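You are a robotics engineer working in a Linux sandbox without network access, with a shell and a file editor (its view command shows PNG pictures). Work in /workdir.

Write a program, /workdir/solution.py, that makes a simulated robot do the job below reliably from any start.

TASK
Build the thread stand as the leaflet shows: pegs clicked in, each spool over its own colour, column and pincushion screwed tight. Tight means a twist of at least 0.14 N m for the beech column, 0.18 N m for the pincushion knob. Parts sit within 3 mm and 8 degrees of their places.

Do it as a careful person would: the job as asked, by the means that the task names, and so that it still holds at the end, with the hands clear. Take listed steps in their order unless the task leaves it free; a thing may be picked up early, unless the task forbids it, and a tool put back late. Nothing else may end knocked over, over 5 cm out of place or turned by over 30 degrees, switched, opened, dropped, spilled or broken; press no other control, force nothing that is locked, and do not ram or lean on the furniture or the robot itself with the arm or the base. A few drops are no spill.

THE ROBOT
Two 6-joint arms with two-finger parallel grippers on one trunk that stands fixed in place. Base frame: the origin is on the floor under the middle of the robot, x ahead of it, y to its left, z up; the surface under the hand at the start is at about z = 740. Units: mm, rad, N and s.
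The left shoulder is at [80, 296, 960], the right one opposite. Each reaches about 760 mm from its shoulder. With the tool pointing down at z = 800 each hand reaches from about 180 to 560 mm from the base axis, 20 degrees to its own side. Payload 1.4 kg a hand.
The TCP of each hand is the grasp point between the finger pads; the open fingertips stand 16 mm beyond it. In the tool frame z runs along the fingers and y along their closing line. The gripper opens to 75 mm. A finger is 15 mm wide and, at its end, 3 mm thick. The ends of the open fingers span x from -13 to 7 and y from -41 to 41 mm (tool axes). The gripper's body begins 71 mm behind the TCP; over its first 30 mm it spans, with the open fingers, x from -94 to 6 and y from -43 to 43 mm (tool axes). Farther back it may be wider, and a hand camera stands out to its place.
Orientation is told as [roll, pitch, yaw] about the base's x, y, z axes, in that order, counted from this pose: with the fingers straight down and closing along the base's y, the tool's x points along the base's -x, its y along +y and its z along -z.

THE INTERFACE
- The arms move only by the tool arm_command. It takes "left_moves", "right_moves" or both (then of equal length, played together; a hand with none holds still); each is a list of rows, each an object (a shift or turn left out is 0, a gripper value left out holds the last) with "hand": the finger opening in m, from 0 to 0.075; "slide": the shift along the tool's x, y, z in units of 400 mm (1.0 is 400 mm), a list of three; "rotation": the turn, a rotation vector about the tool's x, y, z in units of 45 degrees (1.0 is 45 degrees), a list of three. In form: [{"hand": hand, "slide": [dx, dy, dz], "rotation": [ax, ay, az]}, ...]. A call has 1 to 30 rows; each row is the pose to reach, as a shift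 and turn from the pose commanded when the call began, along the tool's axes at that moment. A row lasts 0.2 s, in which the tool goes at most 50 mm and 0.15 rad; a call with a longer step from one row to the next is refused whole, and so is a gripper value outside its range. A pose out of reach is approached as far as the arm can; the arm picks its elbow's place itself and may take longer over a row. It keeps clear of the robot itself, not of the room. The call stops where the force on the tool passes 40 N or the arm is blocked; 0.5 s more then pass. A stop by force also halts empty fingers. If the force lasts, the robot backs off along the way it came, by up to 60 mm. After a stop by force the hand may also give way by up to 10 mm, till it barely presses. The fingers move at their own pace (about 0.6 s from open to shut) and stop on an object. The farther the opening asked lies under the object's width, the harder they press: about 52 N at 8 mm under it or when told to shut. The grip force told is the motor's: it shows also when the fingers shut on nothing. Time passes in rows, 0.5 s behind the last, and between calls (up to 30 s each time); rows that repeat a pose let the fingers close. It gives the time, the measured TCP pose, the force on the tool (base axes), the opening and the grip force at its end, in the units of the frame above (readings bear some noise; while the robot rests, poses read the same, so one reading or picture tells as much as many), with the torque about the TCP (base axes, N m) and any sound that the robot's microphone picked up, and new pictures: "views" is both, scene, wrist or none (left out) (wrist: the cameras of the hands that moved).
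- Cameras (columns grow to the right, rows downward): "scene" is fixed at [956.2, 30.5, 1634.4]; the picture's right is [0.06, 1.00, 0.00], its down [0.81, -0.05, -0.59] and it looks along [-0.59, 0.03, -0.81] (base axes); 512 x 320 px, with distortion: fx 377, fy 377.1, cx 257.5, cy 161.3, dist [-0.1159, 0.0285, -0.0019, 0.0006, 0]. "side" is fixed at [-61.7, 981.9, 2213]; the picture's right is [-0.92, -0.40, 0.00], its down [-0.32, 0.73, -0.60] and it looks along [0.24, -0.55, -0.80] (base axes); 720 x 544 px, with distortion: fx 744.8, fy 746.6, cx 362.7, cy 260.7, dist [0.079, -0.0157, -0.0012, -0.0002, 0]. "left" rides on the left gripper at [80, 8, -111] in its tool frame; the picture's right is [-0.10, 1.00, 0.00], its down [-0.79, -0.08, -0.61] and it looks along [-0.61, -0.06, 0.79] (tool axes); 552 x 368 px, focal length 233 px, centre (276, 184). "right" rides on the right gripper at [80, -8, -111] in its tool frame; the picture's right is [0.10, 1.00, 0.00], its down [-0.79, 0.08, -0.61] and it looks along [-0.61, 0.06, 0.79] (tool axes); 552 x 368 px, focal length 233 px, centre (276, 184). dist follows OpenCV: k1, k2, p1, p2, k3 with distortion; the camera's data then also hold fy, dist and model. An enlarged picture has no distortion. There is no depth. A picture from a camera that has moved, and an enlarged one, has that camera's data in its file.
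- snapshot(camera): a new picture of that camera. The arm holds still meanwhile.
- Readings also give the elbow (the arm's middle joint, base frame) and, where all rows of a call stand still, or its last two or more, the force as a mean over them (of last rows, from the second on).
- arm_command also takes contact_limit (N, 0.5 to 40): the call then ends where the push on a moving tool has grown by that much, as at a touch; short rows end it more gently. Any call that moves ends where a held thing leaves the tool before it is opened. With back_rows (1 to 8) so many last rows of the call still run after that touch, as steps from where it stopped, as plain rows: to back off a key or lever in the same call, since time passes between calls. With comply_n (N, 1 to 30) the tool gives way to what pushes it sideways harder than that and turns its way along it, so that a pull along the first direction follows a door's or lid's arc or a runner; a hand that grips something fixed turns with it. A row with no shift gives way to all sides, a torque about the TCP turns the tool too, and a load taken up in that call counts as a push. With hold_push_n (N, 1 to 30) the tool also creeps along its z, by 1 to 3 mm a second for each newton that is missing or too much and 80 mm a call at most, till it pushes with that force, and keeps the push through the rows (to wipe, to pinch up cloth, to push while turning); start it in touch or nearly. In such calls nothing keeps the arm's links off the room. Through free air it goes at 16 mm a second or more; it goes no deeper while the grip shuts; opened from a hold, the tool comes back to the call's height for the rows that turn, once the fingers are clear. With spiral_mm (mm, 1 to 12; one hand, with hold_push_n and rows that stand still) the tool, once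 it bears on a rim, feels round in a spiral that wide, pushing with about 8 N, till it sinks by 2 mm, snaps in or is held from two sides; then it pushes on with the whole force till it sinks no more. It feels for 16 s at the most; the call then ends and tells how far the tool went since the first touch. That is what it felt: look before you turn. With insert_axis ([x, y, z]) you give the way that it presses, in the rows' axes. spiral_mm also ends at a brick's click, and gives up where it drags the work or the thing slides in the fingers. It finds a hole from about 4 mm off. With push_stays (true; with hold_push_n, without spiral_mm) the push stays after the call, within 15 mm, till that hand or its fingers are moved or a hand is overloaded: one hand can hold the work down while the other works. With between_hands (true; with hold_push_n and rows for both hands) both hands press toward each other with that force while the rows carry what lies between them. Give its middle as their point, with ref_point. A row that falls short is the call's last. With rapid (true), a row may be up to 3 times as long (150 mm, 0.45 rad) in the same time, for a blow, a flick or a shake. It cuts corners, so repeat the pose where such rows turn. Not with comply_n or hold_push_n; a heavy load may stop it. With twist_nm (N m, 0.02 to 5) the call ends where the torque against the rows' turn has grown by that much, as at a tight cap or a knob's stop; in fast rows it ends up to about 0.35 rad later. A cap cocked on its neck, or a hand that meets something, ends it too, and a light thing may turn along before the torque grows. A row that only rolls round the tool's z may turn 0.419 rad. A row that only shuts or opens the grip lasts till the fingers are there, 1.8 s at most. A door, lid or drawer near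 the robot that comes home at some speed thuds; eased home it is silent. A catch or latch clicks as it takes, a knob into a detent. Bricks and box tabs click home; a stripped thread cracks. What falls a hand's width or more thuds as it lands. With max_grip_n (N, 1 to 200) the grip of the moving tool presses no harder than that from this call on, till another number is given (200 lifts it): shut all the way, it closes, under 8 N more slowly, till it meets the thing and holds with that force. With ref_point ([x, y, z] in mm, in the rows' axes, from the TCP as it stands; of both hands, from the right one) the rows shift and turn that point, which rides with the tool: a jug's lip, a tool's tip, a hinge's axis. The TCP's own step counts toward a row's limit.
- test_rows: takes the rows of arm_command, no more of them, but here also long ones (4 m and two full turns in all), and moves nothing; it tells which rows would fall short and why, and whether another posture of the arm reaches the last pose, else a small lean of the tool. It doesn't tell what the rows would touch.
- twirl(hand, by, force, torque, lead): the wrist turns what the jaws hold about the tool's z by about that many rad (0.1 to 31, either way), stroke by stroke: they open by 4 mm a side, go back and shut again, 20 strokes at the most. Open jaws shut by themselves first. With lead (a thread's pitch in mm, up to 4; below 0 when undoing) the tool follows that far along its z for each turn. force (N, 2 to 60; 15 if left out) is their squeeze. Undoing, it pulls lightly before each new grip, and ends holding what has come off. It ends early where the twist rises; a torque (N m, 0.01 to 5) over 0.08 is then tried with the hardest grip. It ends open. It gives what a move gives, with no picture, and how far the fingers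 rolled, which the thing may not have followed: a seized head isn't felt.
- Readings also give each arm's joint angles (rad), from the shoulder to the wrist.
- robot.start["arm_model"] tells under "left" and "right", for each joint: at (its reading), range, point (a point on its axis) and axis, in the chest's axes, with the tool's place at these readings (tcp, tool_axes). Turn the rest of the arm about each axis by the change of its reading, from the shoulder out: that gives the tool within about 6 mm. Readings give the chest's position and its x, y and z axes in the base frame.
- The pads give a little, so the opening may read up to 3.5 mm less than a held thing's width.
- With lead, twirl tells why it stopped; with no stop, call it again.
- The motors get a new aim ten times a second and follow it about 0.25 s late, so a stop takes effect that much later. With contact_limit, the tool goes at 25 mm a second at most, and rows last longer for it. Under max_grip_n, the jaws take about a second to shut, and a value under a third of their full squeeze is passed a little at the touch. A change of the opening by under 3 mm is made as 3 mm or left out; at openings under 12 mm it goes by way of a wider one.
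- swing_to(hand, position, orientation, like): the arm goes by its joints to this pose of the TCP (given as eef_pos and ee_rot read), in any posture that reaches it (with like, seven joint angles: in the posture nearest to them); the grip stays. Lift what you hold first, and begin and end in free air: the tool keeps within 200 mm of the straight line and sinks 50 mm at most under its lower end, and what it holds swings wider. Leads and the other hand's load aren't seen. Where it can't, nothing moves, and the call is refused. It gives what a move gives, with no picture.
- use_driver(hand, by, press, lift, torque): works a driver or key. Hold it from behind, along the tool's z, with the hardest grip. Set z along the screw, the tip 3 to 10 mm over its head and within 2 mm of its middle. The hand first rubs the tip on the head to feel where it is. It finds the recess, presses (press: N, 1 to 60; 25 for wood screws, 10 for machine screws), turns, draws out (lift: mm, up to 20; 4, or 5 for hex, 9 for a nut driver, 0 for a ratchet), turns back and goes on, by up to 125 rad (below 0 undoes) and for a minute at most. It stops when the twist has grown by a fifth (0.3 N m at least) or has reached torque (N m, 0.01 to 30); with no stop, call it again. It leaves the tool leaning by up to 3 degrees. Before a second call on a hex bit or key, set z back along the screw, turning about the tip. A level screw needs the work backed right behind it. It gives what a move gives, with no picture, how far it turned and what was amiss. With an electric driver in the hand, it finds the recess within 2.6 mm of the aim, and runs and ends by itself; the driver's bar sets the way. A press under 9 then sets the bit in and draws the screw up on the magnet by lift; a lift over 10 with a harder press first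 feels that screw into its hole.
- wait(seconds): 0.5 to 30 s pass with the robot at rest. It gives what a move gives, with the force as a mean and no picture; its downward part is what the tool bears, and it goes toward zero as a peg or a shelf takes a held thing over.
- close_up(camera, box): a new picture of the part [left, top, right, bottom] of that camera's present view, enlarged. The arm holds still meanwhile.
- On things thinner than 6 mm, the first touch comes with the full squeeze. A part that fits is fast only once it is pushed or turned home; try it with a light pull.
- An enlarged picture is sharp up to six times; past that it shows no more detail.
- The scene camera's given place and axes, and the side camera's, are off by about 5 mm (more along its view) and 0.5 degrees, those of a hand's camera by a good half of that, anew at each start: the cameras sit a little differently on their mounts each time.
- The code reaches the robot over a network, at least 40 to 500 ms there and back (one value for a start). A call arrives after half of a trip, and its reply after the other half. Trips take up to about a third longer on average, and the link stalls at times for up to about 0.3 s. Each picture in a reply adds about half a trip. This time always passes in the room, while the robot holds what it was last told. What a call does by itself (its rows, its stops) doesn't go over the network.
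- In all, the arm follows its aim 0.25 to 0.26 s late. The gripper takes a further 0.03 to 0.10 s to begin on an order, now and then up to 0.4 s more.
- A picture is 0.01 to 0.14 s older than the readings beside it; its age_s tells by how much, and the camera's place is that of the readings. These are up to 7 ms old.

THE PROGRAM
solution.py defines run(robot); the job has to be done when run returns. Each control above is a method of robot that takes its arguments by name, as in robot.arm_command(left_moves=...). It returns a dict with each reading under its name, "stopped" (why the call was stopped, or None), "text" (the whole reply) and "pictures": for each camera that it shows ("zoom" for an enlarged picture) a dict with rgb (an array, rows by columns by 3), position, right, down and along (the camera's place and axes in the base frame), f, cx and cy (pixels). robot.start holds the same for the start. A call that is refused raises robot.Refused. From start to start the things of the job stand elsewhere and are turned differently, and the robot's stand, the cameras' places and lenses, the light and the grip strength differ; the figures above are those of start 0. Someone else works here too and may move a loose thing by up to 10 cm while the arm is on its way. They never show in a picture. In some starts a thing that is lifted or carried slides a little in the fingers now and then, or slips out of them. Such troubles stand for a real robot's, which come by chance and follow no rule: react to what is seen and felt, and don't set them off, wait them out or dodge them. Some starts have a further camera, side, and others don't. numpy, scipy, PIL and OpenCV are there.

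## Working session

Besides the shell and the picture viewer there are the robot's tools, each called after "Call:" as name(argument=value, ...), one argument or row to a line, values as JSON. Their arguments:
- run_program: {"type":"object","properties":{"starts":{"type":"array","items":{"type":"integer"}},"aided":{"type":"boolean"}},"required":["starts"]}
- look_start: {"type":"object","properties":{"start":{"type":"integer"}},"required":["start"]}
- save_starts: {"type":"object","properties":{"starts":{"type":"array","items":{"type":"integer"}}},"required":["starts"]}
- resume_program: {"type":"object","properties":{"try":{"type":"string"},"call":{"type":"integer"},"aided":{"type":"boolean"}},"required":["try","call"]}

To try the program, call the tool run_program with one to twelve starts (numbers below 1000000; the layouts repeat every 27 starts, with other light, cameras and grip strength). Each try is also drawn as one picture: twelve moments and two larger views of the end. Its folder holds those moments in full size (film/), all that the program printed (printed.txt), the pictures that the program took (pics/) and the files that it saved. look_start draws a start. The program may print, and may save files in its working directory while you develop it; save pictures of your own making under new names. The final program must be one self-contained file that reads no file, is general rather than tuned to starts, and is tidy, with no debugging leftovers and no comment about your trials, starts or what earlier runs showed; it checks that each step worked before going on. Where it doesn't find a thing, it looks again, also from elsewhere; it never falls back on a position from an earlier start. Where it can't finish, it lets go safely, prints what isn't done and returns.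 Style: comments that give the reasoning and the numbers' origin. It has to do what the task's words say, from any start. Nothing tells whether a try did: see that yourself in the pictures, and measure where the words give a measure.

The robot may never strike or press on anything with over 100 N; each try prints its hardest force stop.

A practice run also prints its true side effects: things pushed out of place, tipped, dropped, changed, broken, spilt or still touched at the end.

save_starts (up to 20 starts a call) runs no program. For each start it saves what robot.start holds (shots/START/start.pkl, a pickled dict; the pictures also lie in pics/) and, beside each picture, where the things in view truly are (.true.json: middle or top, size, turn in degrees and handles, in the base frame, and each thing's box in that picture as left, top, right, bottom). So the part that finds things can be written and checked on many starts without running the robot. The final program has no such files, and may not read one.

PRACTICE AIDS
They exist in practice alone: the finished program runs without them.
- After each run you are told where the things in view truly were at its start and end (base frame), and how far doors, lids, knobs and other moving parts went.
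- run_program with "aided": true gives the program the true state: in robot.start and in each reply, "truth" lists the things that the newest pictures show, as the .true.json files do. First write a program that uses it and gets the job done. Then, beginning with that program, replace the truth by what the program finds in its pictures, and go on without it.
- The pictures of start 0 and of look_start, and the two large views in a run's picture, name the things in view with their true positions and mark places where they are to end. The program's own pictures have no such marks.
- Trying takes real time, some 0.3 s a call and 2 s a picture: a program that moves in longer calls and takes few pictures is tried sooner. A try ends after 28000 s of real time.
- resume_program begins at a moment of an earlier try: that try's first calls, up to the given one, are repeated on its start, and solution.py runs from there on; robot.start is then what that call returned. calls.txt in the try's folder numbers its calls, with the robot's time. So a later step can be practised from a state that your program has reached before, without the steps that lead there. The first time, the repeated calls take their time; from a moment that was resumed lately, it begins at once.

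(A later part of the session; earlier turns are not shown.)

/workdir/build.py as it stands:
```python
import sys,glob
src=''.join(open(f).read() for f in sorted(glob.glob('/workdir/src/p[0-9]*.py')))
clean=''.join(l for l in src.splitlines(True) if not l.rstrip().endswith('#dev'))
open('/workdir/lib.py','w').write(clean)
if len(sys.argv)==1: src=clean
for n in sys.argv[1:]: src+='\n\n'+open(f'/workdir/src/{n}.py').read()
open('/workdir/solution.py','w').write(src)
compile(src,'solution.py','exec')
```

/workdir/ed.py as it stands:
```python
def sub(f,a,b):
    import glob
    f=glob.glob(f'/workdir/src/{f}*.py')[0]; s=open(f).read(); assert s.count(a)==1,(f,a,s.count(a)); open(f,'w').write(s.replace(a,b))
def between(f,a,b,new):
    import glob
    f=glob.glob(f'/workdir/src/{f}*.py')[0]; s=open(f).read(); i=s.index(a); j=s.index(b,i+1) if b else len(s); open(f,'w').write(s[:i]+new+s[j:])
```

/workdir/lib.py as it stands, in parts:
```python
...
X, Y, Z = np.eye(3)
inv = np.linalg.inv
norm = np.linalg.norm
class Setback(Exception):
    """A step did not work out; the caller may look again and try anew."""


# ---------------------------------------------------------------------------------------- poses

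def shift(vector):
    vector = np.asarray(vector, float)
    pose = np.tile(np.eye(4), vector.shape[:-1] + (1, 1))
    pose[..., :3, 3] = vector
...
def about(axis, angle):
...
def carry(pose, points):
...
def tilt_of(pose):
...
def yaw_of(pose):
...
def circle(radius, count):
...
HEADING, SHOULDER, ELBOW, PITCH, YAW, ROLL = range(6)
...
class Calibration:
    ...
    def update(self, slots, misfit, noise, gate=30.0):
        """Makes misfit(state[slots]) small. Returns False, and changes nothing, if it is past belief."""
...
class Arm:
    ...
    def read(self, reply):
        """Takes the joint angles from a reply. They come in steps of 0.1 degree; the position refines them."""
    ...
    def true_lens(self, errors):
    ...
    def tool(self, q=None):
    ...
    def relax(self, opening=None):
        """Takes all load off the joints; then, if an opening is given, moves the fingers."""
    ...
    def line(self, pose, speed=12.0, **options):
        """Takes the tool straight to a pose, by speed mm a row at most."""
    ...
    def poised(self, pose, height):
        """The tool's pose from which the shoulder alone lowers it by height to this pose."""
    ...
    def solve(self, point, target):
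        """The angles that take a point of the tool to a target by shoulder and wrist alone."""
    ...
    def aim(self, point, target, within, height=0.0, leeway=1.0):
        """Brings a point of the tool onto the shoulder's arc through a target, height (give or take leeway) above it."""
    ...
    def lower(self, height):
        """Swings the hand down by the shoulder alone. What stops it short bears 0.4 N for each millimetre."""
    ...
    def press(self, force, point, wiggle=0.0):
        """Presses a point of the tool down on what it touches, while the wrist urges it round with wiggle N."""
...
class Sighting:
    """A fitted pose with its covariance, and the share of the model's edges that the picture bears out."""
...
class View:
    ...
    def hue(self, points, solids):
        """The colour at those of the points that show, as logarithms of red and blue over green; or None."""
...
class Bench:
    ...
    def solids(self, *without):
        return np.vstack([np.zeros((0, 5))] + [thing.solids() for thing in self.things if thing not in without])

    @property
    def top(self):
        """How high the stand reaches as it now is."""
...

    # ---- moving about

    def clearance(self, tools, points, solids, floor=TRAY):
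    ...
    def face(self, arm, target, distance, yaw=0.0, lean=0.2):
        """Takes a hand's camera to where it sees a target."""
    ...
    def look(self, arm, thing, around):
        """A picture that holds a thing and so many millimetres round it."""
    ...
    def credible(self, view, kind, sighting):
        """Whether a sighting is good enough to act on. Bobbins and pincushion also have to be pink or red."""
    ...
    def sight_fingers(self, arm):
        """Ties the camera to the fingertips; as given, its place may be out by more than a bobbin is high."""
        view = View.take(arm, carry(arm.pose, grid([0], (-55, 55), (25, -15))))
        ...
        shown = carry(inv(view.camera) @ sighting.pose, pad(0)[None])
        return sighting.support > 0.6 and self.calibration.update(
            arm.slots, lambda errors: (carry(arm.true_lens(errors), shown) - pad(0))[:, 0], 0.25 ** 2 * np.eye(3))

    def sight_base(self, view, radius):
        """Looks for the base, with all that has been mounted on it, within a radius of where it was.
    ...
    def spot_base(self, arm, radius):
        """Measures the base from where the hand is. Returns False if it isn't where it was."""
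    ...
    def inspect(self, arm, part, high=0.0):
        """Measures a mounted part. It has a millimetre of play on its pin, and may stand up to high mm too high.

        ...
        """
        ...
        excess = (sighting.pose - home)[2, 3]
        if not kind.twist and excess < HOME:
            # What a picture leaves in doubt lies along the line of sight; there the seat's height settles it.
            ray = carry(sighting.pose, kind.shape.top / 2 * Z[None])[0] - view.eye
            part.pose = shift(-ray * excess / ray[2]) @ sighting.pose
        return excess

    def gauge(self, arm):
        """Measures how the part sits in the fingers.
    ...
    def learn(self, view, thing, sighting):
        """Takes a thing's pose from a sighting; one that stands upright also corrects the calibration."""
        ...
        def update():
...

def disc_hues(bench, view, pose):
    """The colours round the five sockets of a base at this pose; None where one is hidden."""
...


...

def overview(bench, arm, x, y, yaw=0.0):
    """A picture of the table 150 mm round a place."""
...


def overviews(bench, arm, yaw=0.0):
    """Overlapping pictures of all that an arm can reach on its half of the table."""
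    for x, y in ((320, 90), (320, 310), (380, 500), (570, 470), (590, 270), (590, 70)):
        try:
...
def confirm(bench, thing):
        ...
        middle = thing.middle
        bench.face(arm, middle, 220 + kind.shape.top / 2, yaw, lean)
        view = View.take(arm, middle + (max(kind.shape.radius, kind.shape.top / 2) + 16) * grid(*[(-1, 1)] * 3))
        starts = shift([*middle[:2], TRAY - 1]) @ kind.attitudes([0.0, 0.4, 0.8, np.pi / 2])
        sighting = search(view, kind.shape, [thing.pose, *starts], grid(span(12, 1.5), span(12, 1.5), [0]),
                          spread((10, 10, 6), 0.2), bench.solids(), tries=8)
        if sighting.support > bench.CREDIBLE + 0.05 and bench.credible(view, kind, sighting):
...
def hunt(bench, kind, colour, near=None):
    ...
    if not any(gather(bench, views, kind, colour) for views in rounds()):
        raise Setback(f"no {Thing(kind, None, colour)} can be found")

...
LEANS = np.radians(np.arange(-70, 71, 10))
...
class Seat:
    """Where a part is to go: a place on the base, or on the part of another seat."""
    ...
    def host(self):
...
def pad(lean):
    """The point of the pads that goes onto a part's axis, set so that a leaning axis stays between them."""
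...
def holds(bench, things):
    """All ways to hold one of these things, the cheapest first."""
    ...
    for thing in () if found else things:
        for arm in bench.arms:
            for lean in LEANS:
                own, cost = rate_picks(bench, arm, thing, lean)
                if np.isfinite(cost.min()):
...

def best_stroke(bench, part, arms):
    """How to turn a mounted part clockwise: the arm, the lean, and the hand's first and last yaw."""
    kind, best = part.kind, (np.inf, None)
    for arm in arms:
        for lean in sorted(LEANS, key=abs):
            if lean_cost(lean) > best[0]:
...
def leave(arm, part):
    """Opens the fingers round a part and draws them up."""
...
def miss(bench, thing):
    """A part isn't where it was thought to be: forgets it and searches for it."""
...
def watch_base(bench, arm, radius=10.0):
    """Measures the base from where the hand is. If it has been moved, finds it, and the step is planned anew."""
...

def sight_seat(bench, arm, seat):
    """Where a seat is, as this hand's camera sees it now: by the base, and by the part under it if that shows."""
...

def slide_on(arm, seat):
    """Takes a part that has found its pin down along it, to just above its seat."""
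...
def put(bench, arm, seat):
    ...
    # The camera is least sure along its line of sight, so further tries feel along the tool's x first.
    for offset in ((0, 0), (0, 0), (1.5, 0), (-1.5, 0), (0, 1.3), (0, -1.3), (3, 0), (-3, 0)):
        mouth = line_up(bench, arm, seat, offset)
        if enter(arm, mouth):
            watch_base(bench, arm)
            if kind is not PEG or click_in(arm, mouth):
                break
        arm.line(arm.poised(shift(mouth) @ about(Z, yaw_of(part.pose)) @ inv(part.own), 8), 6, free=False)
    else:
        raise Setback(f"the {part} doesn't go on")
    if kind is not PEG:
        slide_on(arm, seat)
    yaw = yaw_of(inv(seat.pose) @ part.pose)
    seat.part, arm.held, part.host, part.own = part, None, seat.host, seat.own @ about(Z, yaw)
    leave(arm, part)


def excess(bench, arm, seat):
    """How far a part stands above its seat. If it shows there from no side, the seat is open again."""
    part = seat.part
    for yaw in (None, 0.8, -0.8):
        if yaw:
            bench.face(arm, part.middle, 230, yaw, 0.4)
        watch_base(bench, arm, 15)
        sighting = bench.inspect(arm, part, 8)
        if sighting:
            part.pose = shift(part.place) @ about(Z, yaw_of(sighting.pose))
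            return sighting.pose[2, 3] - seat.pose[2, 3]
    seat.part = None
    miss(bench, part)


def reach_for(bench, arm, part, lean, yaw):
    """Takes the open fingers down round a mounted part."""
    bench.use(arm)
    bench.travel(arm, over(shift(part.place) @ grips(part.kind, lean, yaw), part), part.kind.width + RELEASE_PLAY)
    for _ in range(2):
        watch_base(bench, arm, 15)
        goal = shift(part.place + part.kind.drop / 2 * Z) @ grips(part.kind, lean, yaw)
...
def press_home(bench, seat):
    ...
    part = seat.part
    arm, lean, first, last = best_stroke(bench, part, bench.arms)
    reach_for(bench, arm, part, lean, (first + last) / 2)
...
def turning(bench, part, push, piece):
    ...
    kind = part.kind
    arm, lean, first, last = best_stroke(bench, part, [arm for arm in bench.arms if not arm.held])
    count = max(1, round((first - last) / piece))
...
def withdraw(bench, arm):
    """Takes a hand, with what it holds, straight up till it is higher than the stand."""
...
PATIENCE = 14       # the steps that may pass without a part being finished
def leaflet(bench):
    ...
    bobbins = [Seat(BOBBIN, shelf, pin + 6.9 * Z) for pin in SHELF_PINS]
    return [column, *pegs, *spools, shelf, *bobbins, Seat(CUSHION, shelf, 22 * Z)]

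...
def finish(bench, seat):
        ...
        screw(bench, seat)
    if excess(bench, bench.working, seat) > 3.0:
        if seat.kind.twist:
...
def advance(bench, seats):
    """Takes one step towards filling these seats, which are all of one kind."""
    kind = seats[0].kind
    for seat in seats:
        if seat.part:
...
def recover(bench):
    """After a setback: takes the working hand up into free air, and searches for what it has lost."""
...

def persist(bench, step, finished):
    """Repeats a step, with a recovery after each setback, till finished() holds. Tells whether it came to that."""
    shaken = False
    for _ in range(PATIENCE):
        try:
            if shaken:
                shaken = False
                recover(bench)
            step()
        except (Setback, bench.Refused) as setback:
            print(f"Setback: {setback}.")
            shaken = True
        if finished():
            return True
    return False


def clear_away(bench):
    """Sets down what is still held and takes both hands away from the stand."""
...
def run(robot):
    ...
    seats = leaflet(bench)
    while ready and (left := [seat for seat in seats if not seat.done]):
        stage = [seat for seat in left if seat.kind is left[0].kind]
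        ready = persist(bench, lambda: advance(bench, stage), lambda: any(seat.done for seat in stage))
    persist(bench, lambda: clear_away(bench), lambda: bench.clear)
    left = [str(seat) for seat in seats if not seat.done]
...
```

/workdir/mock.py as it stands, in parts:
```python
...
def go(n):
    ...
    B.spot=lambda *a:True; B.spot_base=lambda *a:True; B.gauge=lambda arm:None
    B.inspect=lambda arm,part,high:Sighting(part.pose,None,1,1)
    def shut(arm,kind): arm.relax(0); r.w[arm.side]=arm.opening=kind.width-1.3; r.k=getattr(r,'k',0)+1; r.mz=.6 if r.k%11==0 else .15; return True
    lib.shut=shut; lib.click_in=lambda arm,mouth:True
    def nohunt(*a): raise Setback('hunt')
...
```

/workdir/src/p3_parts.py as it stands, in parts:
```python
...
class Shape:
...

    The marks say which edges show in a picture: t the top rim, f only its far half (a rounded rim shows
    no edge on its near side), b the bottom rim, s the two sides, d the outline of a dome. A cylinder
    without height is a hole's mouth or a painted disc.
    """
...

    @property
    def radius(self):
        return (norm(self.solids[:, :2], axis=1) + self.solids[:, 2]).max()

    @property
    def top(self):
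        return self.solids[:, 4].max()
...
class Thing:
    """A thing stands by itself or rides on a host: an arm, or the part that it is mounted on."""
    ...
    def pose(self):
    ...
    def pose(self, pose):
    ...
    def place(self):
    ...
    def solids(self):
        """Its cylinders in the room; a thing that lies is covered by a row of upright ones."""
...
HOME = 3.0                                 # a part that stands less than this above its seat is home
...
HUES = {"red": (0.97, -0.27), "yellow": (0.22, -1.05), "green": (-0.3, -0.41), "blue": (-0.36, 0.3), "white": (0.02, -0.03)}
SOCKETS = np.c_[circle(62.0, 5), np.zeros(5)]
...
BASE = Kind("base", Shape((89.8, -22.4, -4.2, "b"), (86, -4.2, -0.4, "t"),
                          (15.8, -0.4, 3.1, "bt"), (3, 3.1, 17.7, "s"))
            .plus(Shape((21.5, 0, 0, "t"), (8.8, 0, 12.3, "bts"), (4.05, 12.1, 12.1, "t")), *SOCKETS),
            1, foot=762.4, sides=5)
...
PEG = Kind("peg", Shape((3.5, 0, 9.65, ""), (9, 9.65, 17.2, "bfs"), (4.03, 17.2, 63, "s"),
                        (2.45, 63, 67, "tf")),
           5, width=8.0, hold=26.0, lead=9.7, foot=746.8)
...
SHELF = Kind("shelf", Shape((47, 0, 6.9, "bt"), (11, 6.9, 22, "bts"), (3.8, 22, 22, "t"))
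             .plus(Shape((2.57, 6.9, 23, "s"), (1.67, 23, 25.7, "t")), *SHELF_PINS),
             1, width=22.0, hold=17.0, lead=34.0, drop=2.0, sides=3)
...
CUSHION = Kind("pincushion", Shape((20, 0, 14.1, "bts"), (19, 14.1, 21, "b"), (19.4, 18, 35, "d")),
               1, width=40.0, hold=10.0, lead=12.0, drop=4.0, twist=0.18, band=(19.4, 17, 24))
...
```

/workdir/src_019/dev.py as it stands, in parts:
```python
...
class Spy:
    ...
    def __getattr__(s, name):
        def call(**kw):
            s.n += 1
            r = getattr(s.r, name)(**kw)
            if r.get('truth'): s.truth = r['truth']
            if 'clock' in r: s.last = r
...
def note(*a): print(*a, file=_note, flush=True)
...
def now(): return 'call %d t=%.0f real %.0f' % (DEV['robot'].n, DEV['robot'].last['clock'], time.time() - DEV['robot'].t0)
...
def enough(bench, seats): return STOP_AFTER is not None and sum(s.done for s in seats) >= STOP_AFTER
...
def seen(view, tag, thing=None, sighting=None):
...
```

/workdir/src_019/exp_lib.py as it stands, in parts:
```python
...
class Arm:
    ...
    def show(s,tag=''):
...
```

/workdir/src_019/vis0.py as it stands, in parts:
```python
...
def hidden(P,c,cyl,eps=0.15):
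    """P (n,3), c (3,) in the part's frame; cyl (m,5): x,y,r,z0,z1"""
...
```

```bash
cd /workdir
cat > e.py <<'EOF'
from ed import *
sub('p3','''The marks say which edges show in a picture: t the top rim, f only its far half (a rounded rim shows
    no edge on its near side), b the bottom rim, s the two sides, d the outline of a dome. A cylinder
    without height is a hole's mouth or a painted disc.''','''The marks say which edges show in a picture: t the top rim, f its far half (a rounded rim shows little
    or no edge on its near side), b the bottom rim, s the two sides, d the outline of a dome. A cylinder
    without height is a hole's mouth or a painted disc.''')
sub('p1','''    """A step did not work out; the caller may look again and try anew."""
''','''    """A step did not work out; the caller may look again and try anew."""
    weight = 1


class Missing(Setback):
    """A search has found nothing. Searching again is less likely to help than repeating another step."""
    weight = 5
''')
# ---- p5
sub('p5','''        if not kind.twist and excess < HOME:
            # What a picture leaves in doubt lies along the line of sight; there the seat's height settles it.
            ray = carry(sighting.pose, kind.shape.top / 2 * Z[None])[0] - view.eye
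            part.pose = shift(-ray * excess / ray[2]) @ sighting.pose
        return excess''','''        if not kind.twist:
            # What a picture leaves in doubt lies along the line of sight; there the seat's height settles it.
            ray = carry(sighting.pose, kind.shape.top / 2 * Z[None])[0] - view.eye
            part.pose = shift(-ray * excess / ray[2] * (excess < HOME)) @ sighting.pose
        return excess''')
sub('p5','''        """Ties the camera to the fingertips; as given, its place may be out by more than a bobbin is high."""''',
'''        """Ties the camera to the open fingertips; its place on the hand is given only to about 3 mm."""''')
sub('p5','''        return sighting.support > 0.6 and self.calibration.update(
            arm.slots, lambda errors: (carry(arm.true_lens(errors), shown) - pad(0))[:, 0], 0.25 ** 2 * np.eye(3))''',
'''        if sighting.support > 0.6:
            self.calibration.update(arm.slots, lambda errors: (carry(arm.true_lens(errors), shown) - pad(0))[:, 0],
                                    0.4 ** 2 * np.eye(3))''')
# ---- p6
between('p6','def disc_hues','def overview(','''def disc_hues(bench, view):
    """The colours round the five sockets of the base; None where one is hidden."""
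    rings = np.c_[circle(18.5, 24), np.zeros(24)] + SOCKETS[:, None]
    return [view.hue(carry(bench.base.pose, ring), bench.solids()) for ring in rings]


def orient(bench, view, sighting):
    """The base looks alike from five sides, but for its colours: turns a sighting to match them, if they show."""
    bench.base.pose = sighting.pose
    hues = disc_hues(bench, view)
    if bench.discs is None:
        if any(hue is None for hue in hues):
            return False
        distances = norm(np.array(hues)[:, None] - np.array(list(HUES.values())), axis=2)
        bench.discs = [list(HUES)[index] for index in linear_sum_assignment(distances ** 2)[1]]
    poses, mismatches = sighting.pose @ about(Z, np.arange(5) * 2 * np.pi / 5), []
    for bench.base.pose in poses:
        errors = [norm(hue - HUES[name]) for hue, name in zip(disc_hues(bench, view), bench.discs) if hue is not None]
        mismatches.append(np.mean(errors) if len(errors) > 1 else np.inf)
    note("   orient", np.round(100 * np.array(mismatches)))  #dev
    bench.base.pose = sighting.pose = poses[np.argmin(mismatches)]
    return np.isfinite(min(mismatches))


def find_base(bench, arm):
    """Searches the base round where it was."""
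    base, last, floor = bench.base, bench.base.pose, bench.floor
    bench.floor = max(floor, bench.top + 15)                  # the stand may be anywhere
    try:
        for aside, yaw in ((0, 0), (0, 0.8), (200, 0), (-200, 0), (0, -0.8)):
            base.pose = shift(aside * Y) @ last
            bench.face(arm, base.place, 400, yaw, 0.3)
            view = bench.look(arm, base, 150)
            sighting = bench.sight_base(view, 150)
            seen(view, "find", base, sighting)  #dev
            if bench.credible(view, BASE, sighting) and orient(bench, view, sighting) and bench.learn(view, base, sighting):
                last = base.pose
                return
        raise Missing("the base can't be found")
    finally:
        base.pose, bench.floor = last, floor


def calibrate(bench, arm):
    """Shows an arm's camera the base from four very different postures, which brings out the arm's errors."""
    find_base(bench, arm)
    for distance, yaw, lean in ((290, -1.1, 0), (290, 1.1, 0), (300, 0, 0.55)):
        bench.face(arm, bench.base.place, distance, yaw, lean)
        bench.sight_fingers(arm)
        if not bench.spot_base(arm, 40):
            find_base(bench, arm)
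    hues = disc_hues(bench, bench.look(arm, bench.base, 0))
    # Yellow is left out: how much blue it shows depends on the exposure.
    casts = [hue - HUES[name] for hue, name in zip(hues, bench.discs) if hue is not None and name != "yellow"]
    arm.cast = arm.cast + np.median(casts or [(0, 0)], axis=0)


''')
sub('p6','''    for x, y in ((320, 90), (320, 310), (380, 500), (570, 470), (590, 270), (590, 70)):''',
'''    for x, y in ((430, 90), (590, 90), (590, 290), (590, 490), (430, 490), (430, 290), (280, 90), (280, 290), (280, 490)):''')
sub('p6','''        bench.face(arm, middle, 220 + kind.shape.top / 2, yaw, lean)
''','''        try:
            bench.face(arm, middle, 220 + kind.shape.top / 2, yaw, lean)
        except Setback:
            continue
''')
sub('p6','raise Setback(f"no {Thing(kind, None, colour)} can be found")','raise Missing(f"no {Thing(kind, None, colour)} can be found")')
# ---- p7
sub('p7','''        for arm in bench.arms:
            for lean in LEANS:
                own, cost = rate_picks''','''        for arm in bench.free_arms:
            for lean in LEANS:
                own, cost = rate_picks''')
sub('p7','def best_stroke(bench, part, arms):','def best_stroke(bench, part):')
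sub('p7','    for arm in arms:\n','    for arm in bench.free_arms:\n')
sub('p5','''    # ---- moving about
''','''    @property
    def free_arms(self):
        return [arm for arm in self.arms if not arm.held]

    # ---- moving about
''')
# ---- p8
between('p8','def sight_seat','def slide_on','''def sight_mouth(bench, arm, seat):
    """Where a seat's mouth is, as this hand's camera sees it now.

    Pegs and shelf have play, so a seat on one of them is measured on that part itself.
    """
    watch_base(bench, arm)
    if seat.host.kind in (PEG, SHELF) and bench.inspect(arm, seat.host) is None:
        seat.under.done = False
        withdraw(bench, arm)
        find_base(bench, arm)
        raise Setback(f"the {seat.host} doesn't show in its place")
    return carry(seat.pose, seat.kind.lead * Z[None])[0]


def hover(arm, mouth, height):
    """The tool's pose that has the held part upright and ready to be lowered onto a mouth."""
    return arm.poised(shift(mouth) @ about(Z, yaw_of(arm.held.pose)) @ inv(arm.held.own), height)


def line_up(bench, arm, seat, offset):
    """Brings the held part, upright, about 7 mm over the mouth of its seat. Returns where the mouth is."""
    part = arm.held
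    for _ in range(8):
        bench.gauge(arm)
        foot = part.own[:3, 3]
        mouth = sight_mouth(bench, arm, seat) + arm.pose[:3, :2] @ offset * (1, 1, 0)
        q = arm.solve(foot, mouth)
        aside = 260 * norm((q - arm.q)[[PITCH, YAW]])
        note("   line_up aside %.1f tilt %.1f height %.1f" % (aside, np.degrees(tilt_of(arm.tool(q) @ part.own)), part.place[2] - mouth[2]))  #dev
        if aside > 6 or tilt_of(arm.tool(q) @ part.own) > 0.035 or not 3 < part.place[2] - mouth[2] < 13:
            arm.line(hover(arm, mouth, 8), 6)
            continue
        arm.aim(foot, mouth, 0.5, height=7, leeway=3.5)
        note("   aimed", 260 * (arm.solve(foot, mouth) - arm.q)[[PITCH, YAW]])  #dev
        if aside < 2.5:
            return mouth
    raise Setback(f"the {part} can't be lined up with its seat")


def enter(arm, mouth):
    """Lowers the held part onto a mouth and coaxes it in with 4 N. Tells whether it has sunk in."""
    part = arm.held
    arm.lower(part.place[2] - mouth[2] + 5)
    note("   lowered", part.place - mouth, arm.force)  #dev
    if mouth[2] - part.place[2] < 3.5:
        arm.press(4, part.own[:3, 3], wiggle=1.0)
        note("   coaxed", part.place - mouth, arm.force)  #dev
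    return mouth[2] - part.place[2] > 3.5


def click_in(bench, arm, seat, mouth):
    """Presses a peg harder and harder till its catch is heard to snap, or its collar is seen to be down.

    Its catch stops it 3 mm into the socket, which is too little to tell it from a peg on the rim.
    """
    peg = arm.held
    for force in (9, 14, 19, 24, 28, 31):
        arm.press(force, peg.own[:3, 3])
        note("   pressed", force, peg.place - mouth, arm.force, "snap" in arm.heard)  #dev
        if "snap" in arm.heard or "click" in arm.heard:
            return True
        if norm((peg.place - mouth)[:2]) > 6:        # it is on the rim, and swings in the fingers
            break
    arm.relax()
    bench.gauge(arm)
    depth = sight_mouth(bench, arm, seat) - peg.place
    note("   no snap", depth)  #dev
    return depth[2] > 7.5 and norm(depth[:2]) < 3


''')
between('p8','    for offset in ((0, 0), (0, 0)','def reach_for','''    for offset in ((0, 0), (0, 0), (1.5, 0), (-1.5, 0), (0, 1.3), (0, -1.3), (3, 0), (-3, 0)):
        mouth, arm.heard = line_up(bench, arm, seat, offset), ""
        if enter(arm, mouth) or kind is PEG:
            watch_base(bench, arm)
            if kind is not PEG or click_in(bench, arm, seat, mouth):
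                break
        note("   MISSED", offset)  #dev
        arm.line(shift(15 * Z) @ arm.pose, 6, free=False)
    else:
        raise Setback(f"the {part} doesn't go on")
    if kind is not PEG:
        slide_on(arm, seat)
    yaw = yaw_of(inv(seat.pose) @ part.pose)
    seat.part, arm.held, part.host, part.own, part.home = part, None, seat.host, seat.own @ about(Z, yaw), seat.own
    leave(arm, part)


def excess(bench, arm, seat):
    """How far a part stands above its seat. If it shows there from no side, the seat is open again."""
    part, heights = seat.part, []
    for yaw, high in ((None, 8), (0.8, seat.kind.lead), (-0.8, seat.kind.lead)):
        if yaw:
            bench.face(arm, part.middle, 230, yaw, 0.4)
        watch_base(bench, arm, 15)
        height = bench.inspect(arm, part, high)
        note("   excess", height)  #dev
        if height is not None:
            heights.append(height)
            if height < HOME:
                break
    if not heights:
        seat.part = None
        miss(bench, part)
    return heights[-1]


''')
sub('p8','best_stroke(bench, part, bench.arms)','best_stroke(bench, part)')
sub('p8','best_stroke(bench, part, [arm for arm in bench.arms if not arm.held])','best_stroke(bench, part)')
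# ---- p9
sub('p9','Seat(CUSHION, shelf, 22 * Z)','Seat(CUSHION, column, 92 * Z)')
sub('p9','if excess(bench, bench.working, seat) > 3.0:','if excess(bench, bench.working, seat) >= HOME:')
sub('p9','''    """Takes one step towards filling these seats, which are all of one kind."""
    kind = seats[0].kind
''','''    """Takes one step towards filling the open seats of the kind that comes first."""
    kind = next(seat.kind for seat in seats if not seat.done)
    seats = [seat for seat in seats if seat.kind is kind and not seat.done]
''')
between('p9','def persist','def clear_away','''def persist(bench, step, finished):
    """Repeats a step, with a recovery after each setback, till finished() holds. Tells whether it came to that."""
    patience, shaken = PATIENCE, False
    while patience > 0 and not finished():
        try:
            if shaken:
                shaken = False
                recover(bench)
            step()
            patience -= 1
        except (Setback, bench.Refused) as setback:
            print(f"Setback: {setback}.")
            note("SETBACK", setback, now())  #dev
            patience, shaken = patience - getattr(setback, "weight", 1), True
    return finished()


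''')
between('p9','    while ready and (left','    persist(bench, lambda: clear_away','''    for count in range(1, len(seats) + 1):
        ready = ready and persist(bench, lambda: advance(bench, seats), lambda: sum(seat.done for seat in seats) >= count)
        ready = ready and not enough(bench, seats)  #dev
''')
s=open('src/dev.py').read()
s=s.replace("            s.n += 1\n","            s.n += 1\n            if s.last['clock'] > CAP or time.time() - s.t0 > 1.7 * CAP: raise Cap()\n")
s+='''
CAP = 2700
class Cap(BaseException): pass
_run = run
def run(robot):
    try: _run(robot)
    except Cap: note('CAP', now()); print('CAP')
'''
open('src/dev.py','w').write(s)
s=open('mock.py').read().replace("B.inspect=lambda arm,part,high:Sighting(part.pose,None,1,1)","B.inspect=lambda arm,part,high=0:0.0").replace("lib.click_in=lambda arm,mouth:True","lib.click_in=lambda *a:True")
open('mock.py','w').write(s)
EOF
python3 e.py && python3 build.py && (timeout 500 python3 mock.py 0 3 10 17 > v/mock_a.txt 2>&1 & timeout 500 python3 mock.py 18 12 5 7 > v/mock_b.txt 2>&1; wait; cat v/mock_a.txt v/mock_b.txt)
```

```text
0 t=1123 calls 377 cpu 15 n17 coL10 (0.0) [L0:171] peL10 (0.2) peL10 (0.2) peL0 (0.2) peL0 (0.1) peL0 (0.1) spR30 (1.7) spL20 (0.0) spR20 (0.0) spR20 (0.0) spR10 (0.0) shL10 (0.0) boL10 (1.2) boR30 (1.4) boR20 (1.3) piR30 (0.0) [L0:171] <The thread stand is built.>
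3 t=1066 calls 357 cpu 14 n17 coL20 (0.0) [L20:150] peR40 (0.5) peL30 (0.3) peL20 (0.3) peL10 (0.2) peL0 (0.2) spR30 (1.1) spR30 (0.0) spR30 (0.0) spR10 (0.3) spR10 (0.1) shL20 (0.1) boR30 (1.4) boR30 (1.4) boR20 (1.3) piR20 (0.3) [R30:130] <The thread stand is built.>
10 t=1118 calls 365 cpu 16 n17 coL30 (0.0) [L10:171] peR30 (0.4) peL20 (0.4) peL-10 (0.6) peL0 (0.3) peL0 (0.2) spR10 (0.3) spR10 (0.0) spR10 (0.0) spR0 (0.1) spR0 (0.1) shL30 (0.0) boR10 (1.1) boR20 (1.4) boR-50 REST boR0 (1.0) piR10 (0.1) [R0:171] <The thread stand is built.>
17 t=851 calls 282 cpu 20 n17 coL30 (0.0) [L10:171] peL20 (0.3) peL20 (0.3) peL0 (0.3) peL0 (0.3) peL0 (0.2) spR0 (0.0) spR0 (0.1) spR0 (0.0) spR0 (0.0) spR0 (0.0) shL20 (0.0) boR0 (0.9) boR0 (0.9) <Setback: no way is found to bring the bobbin to its place.> <Setback: no way is found to bring the bobbin to its place.> <Setback: no way is found to bring the bobbin to its place.> <Setback: no way is found to bring the bobbin to its place.> <Setback: no way is found to bring the bobbin to its place.> <Setback: no way is found to bring the bobbin to its place.> <Setback: no way is found to bring the bobbin to its place.> <Setback: no way is found to bring the bobbin to its place.> <Setback: no way is found to bring the bobbin to its place.> <Setback: no way is found to bring the bobbin to its place.> <Setback: no way is found to bring the bobbin to its place.> <Setback: no way is found to bring the bobbin to its place.> <Setback: no way is found to bring the bobbin to its place.> <Setback: no way is found to bring the bobbin to its place.> <Not done: bobbin, pincushion.>
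18 t=1116 calls 370 cpu 14 n17 coL30 (0.0) [L0:171] peL10 (0.2) peL0 (0.2) peL0 (0.2) peL0 (0.1) peL0 (0.1) spL40 (0.0) spR30 (0.0) spL30 (0.1) spR20 (0.0) spR10 (0.4) shL20 (0.0) boL10 (1.1) boR30 (1.5) boR20 (1.3) piR30 (0.0) [L0:171] <The thread stand is built.>
12 t=1110 calls 371 cpu 16 n17 coL0 (0.0) [L0:171] peL0 (0.2) peL0 (0.1) peL0 (0.1) peL0 (0.1) peL0 (0.1) spR10 (0.0) spR10 (0.0) spR0 (0.0) spR0 (0.0) spR0 (0.0) shL10 (0.0) boR0 (1.1) boR0 (1.0) boR0 (0.9) piR10 (0.1) [R0:171] <The thread stand is built.>
5 t=1109 calls 369 cpu 14 n17 coL20 (0.0) [L0:171] peL-10 (0.6) peL10 (0.2) peL0 (0.2) peL0 (0.1) peL0 (0.1) spR20 (0.0) spR20 (0.0) spR20 (0.0) spR10 (0.0) spR10 (0.0) shL20 (0.0) boR20 (1.3) boR20 (1.3) boR40 (1.3) piR10 (0.4) [R10:171] <The thread stand is built.>
7 t=1107 calls 374 cpu 16 n17 coL0 (0.0) [L0:171] peL0 (0.2) peL0 (0.1) peL0 (0.1) peL0 (0.1) peL0 (0.1) spL20 (0.0) spL20 (0.0) spR10 (0.0) spR10 (0.0) spR0 (0.1) shL10 (0.0) boR10 (1.2) boR10 (1.2) boR10 (1.1) piR10 (0.1) [R10:171] <The thread stand is built.>
```

```bash
cd /workdir && python3 build.py dev && rm -rf src_021 && cp -r src src_021
```

```text
(no output)
```

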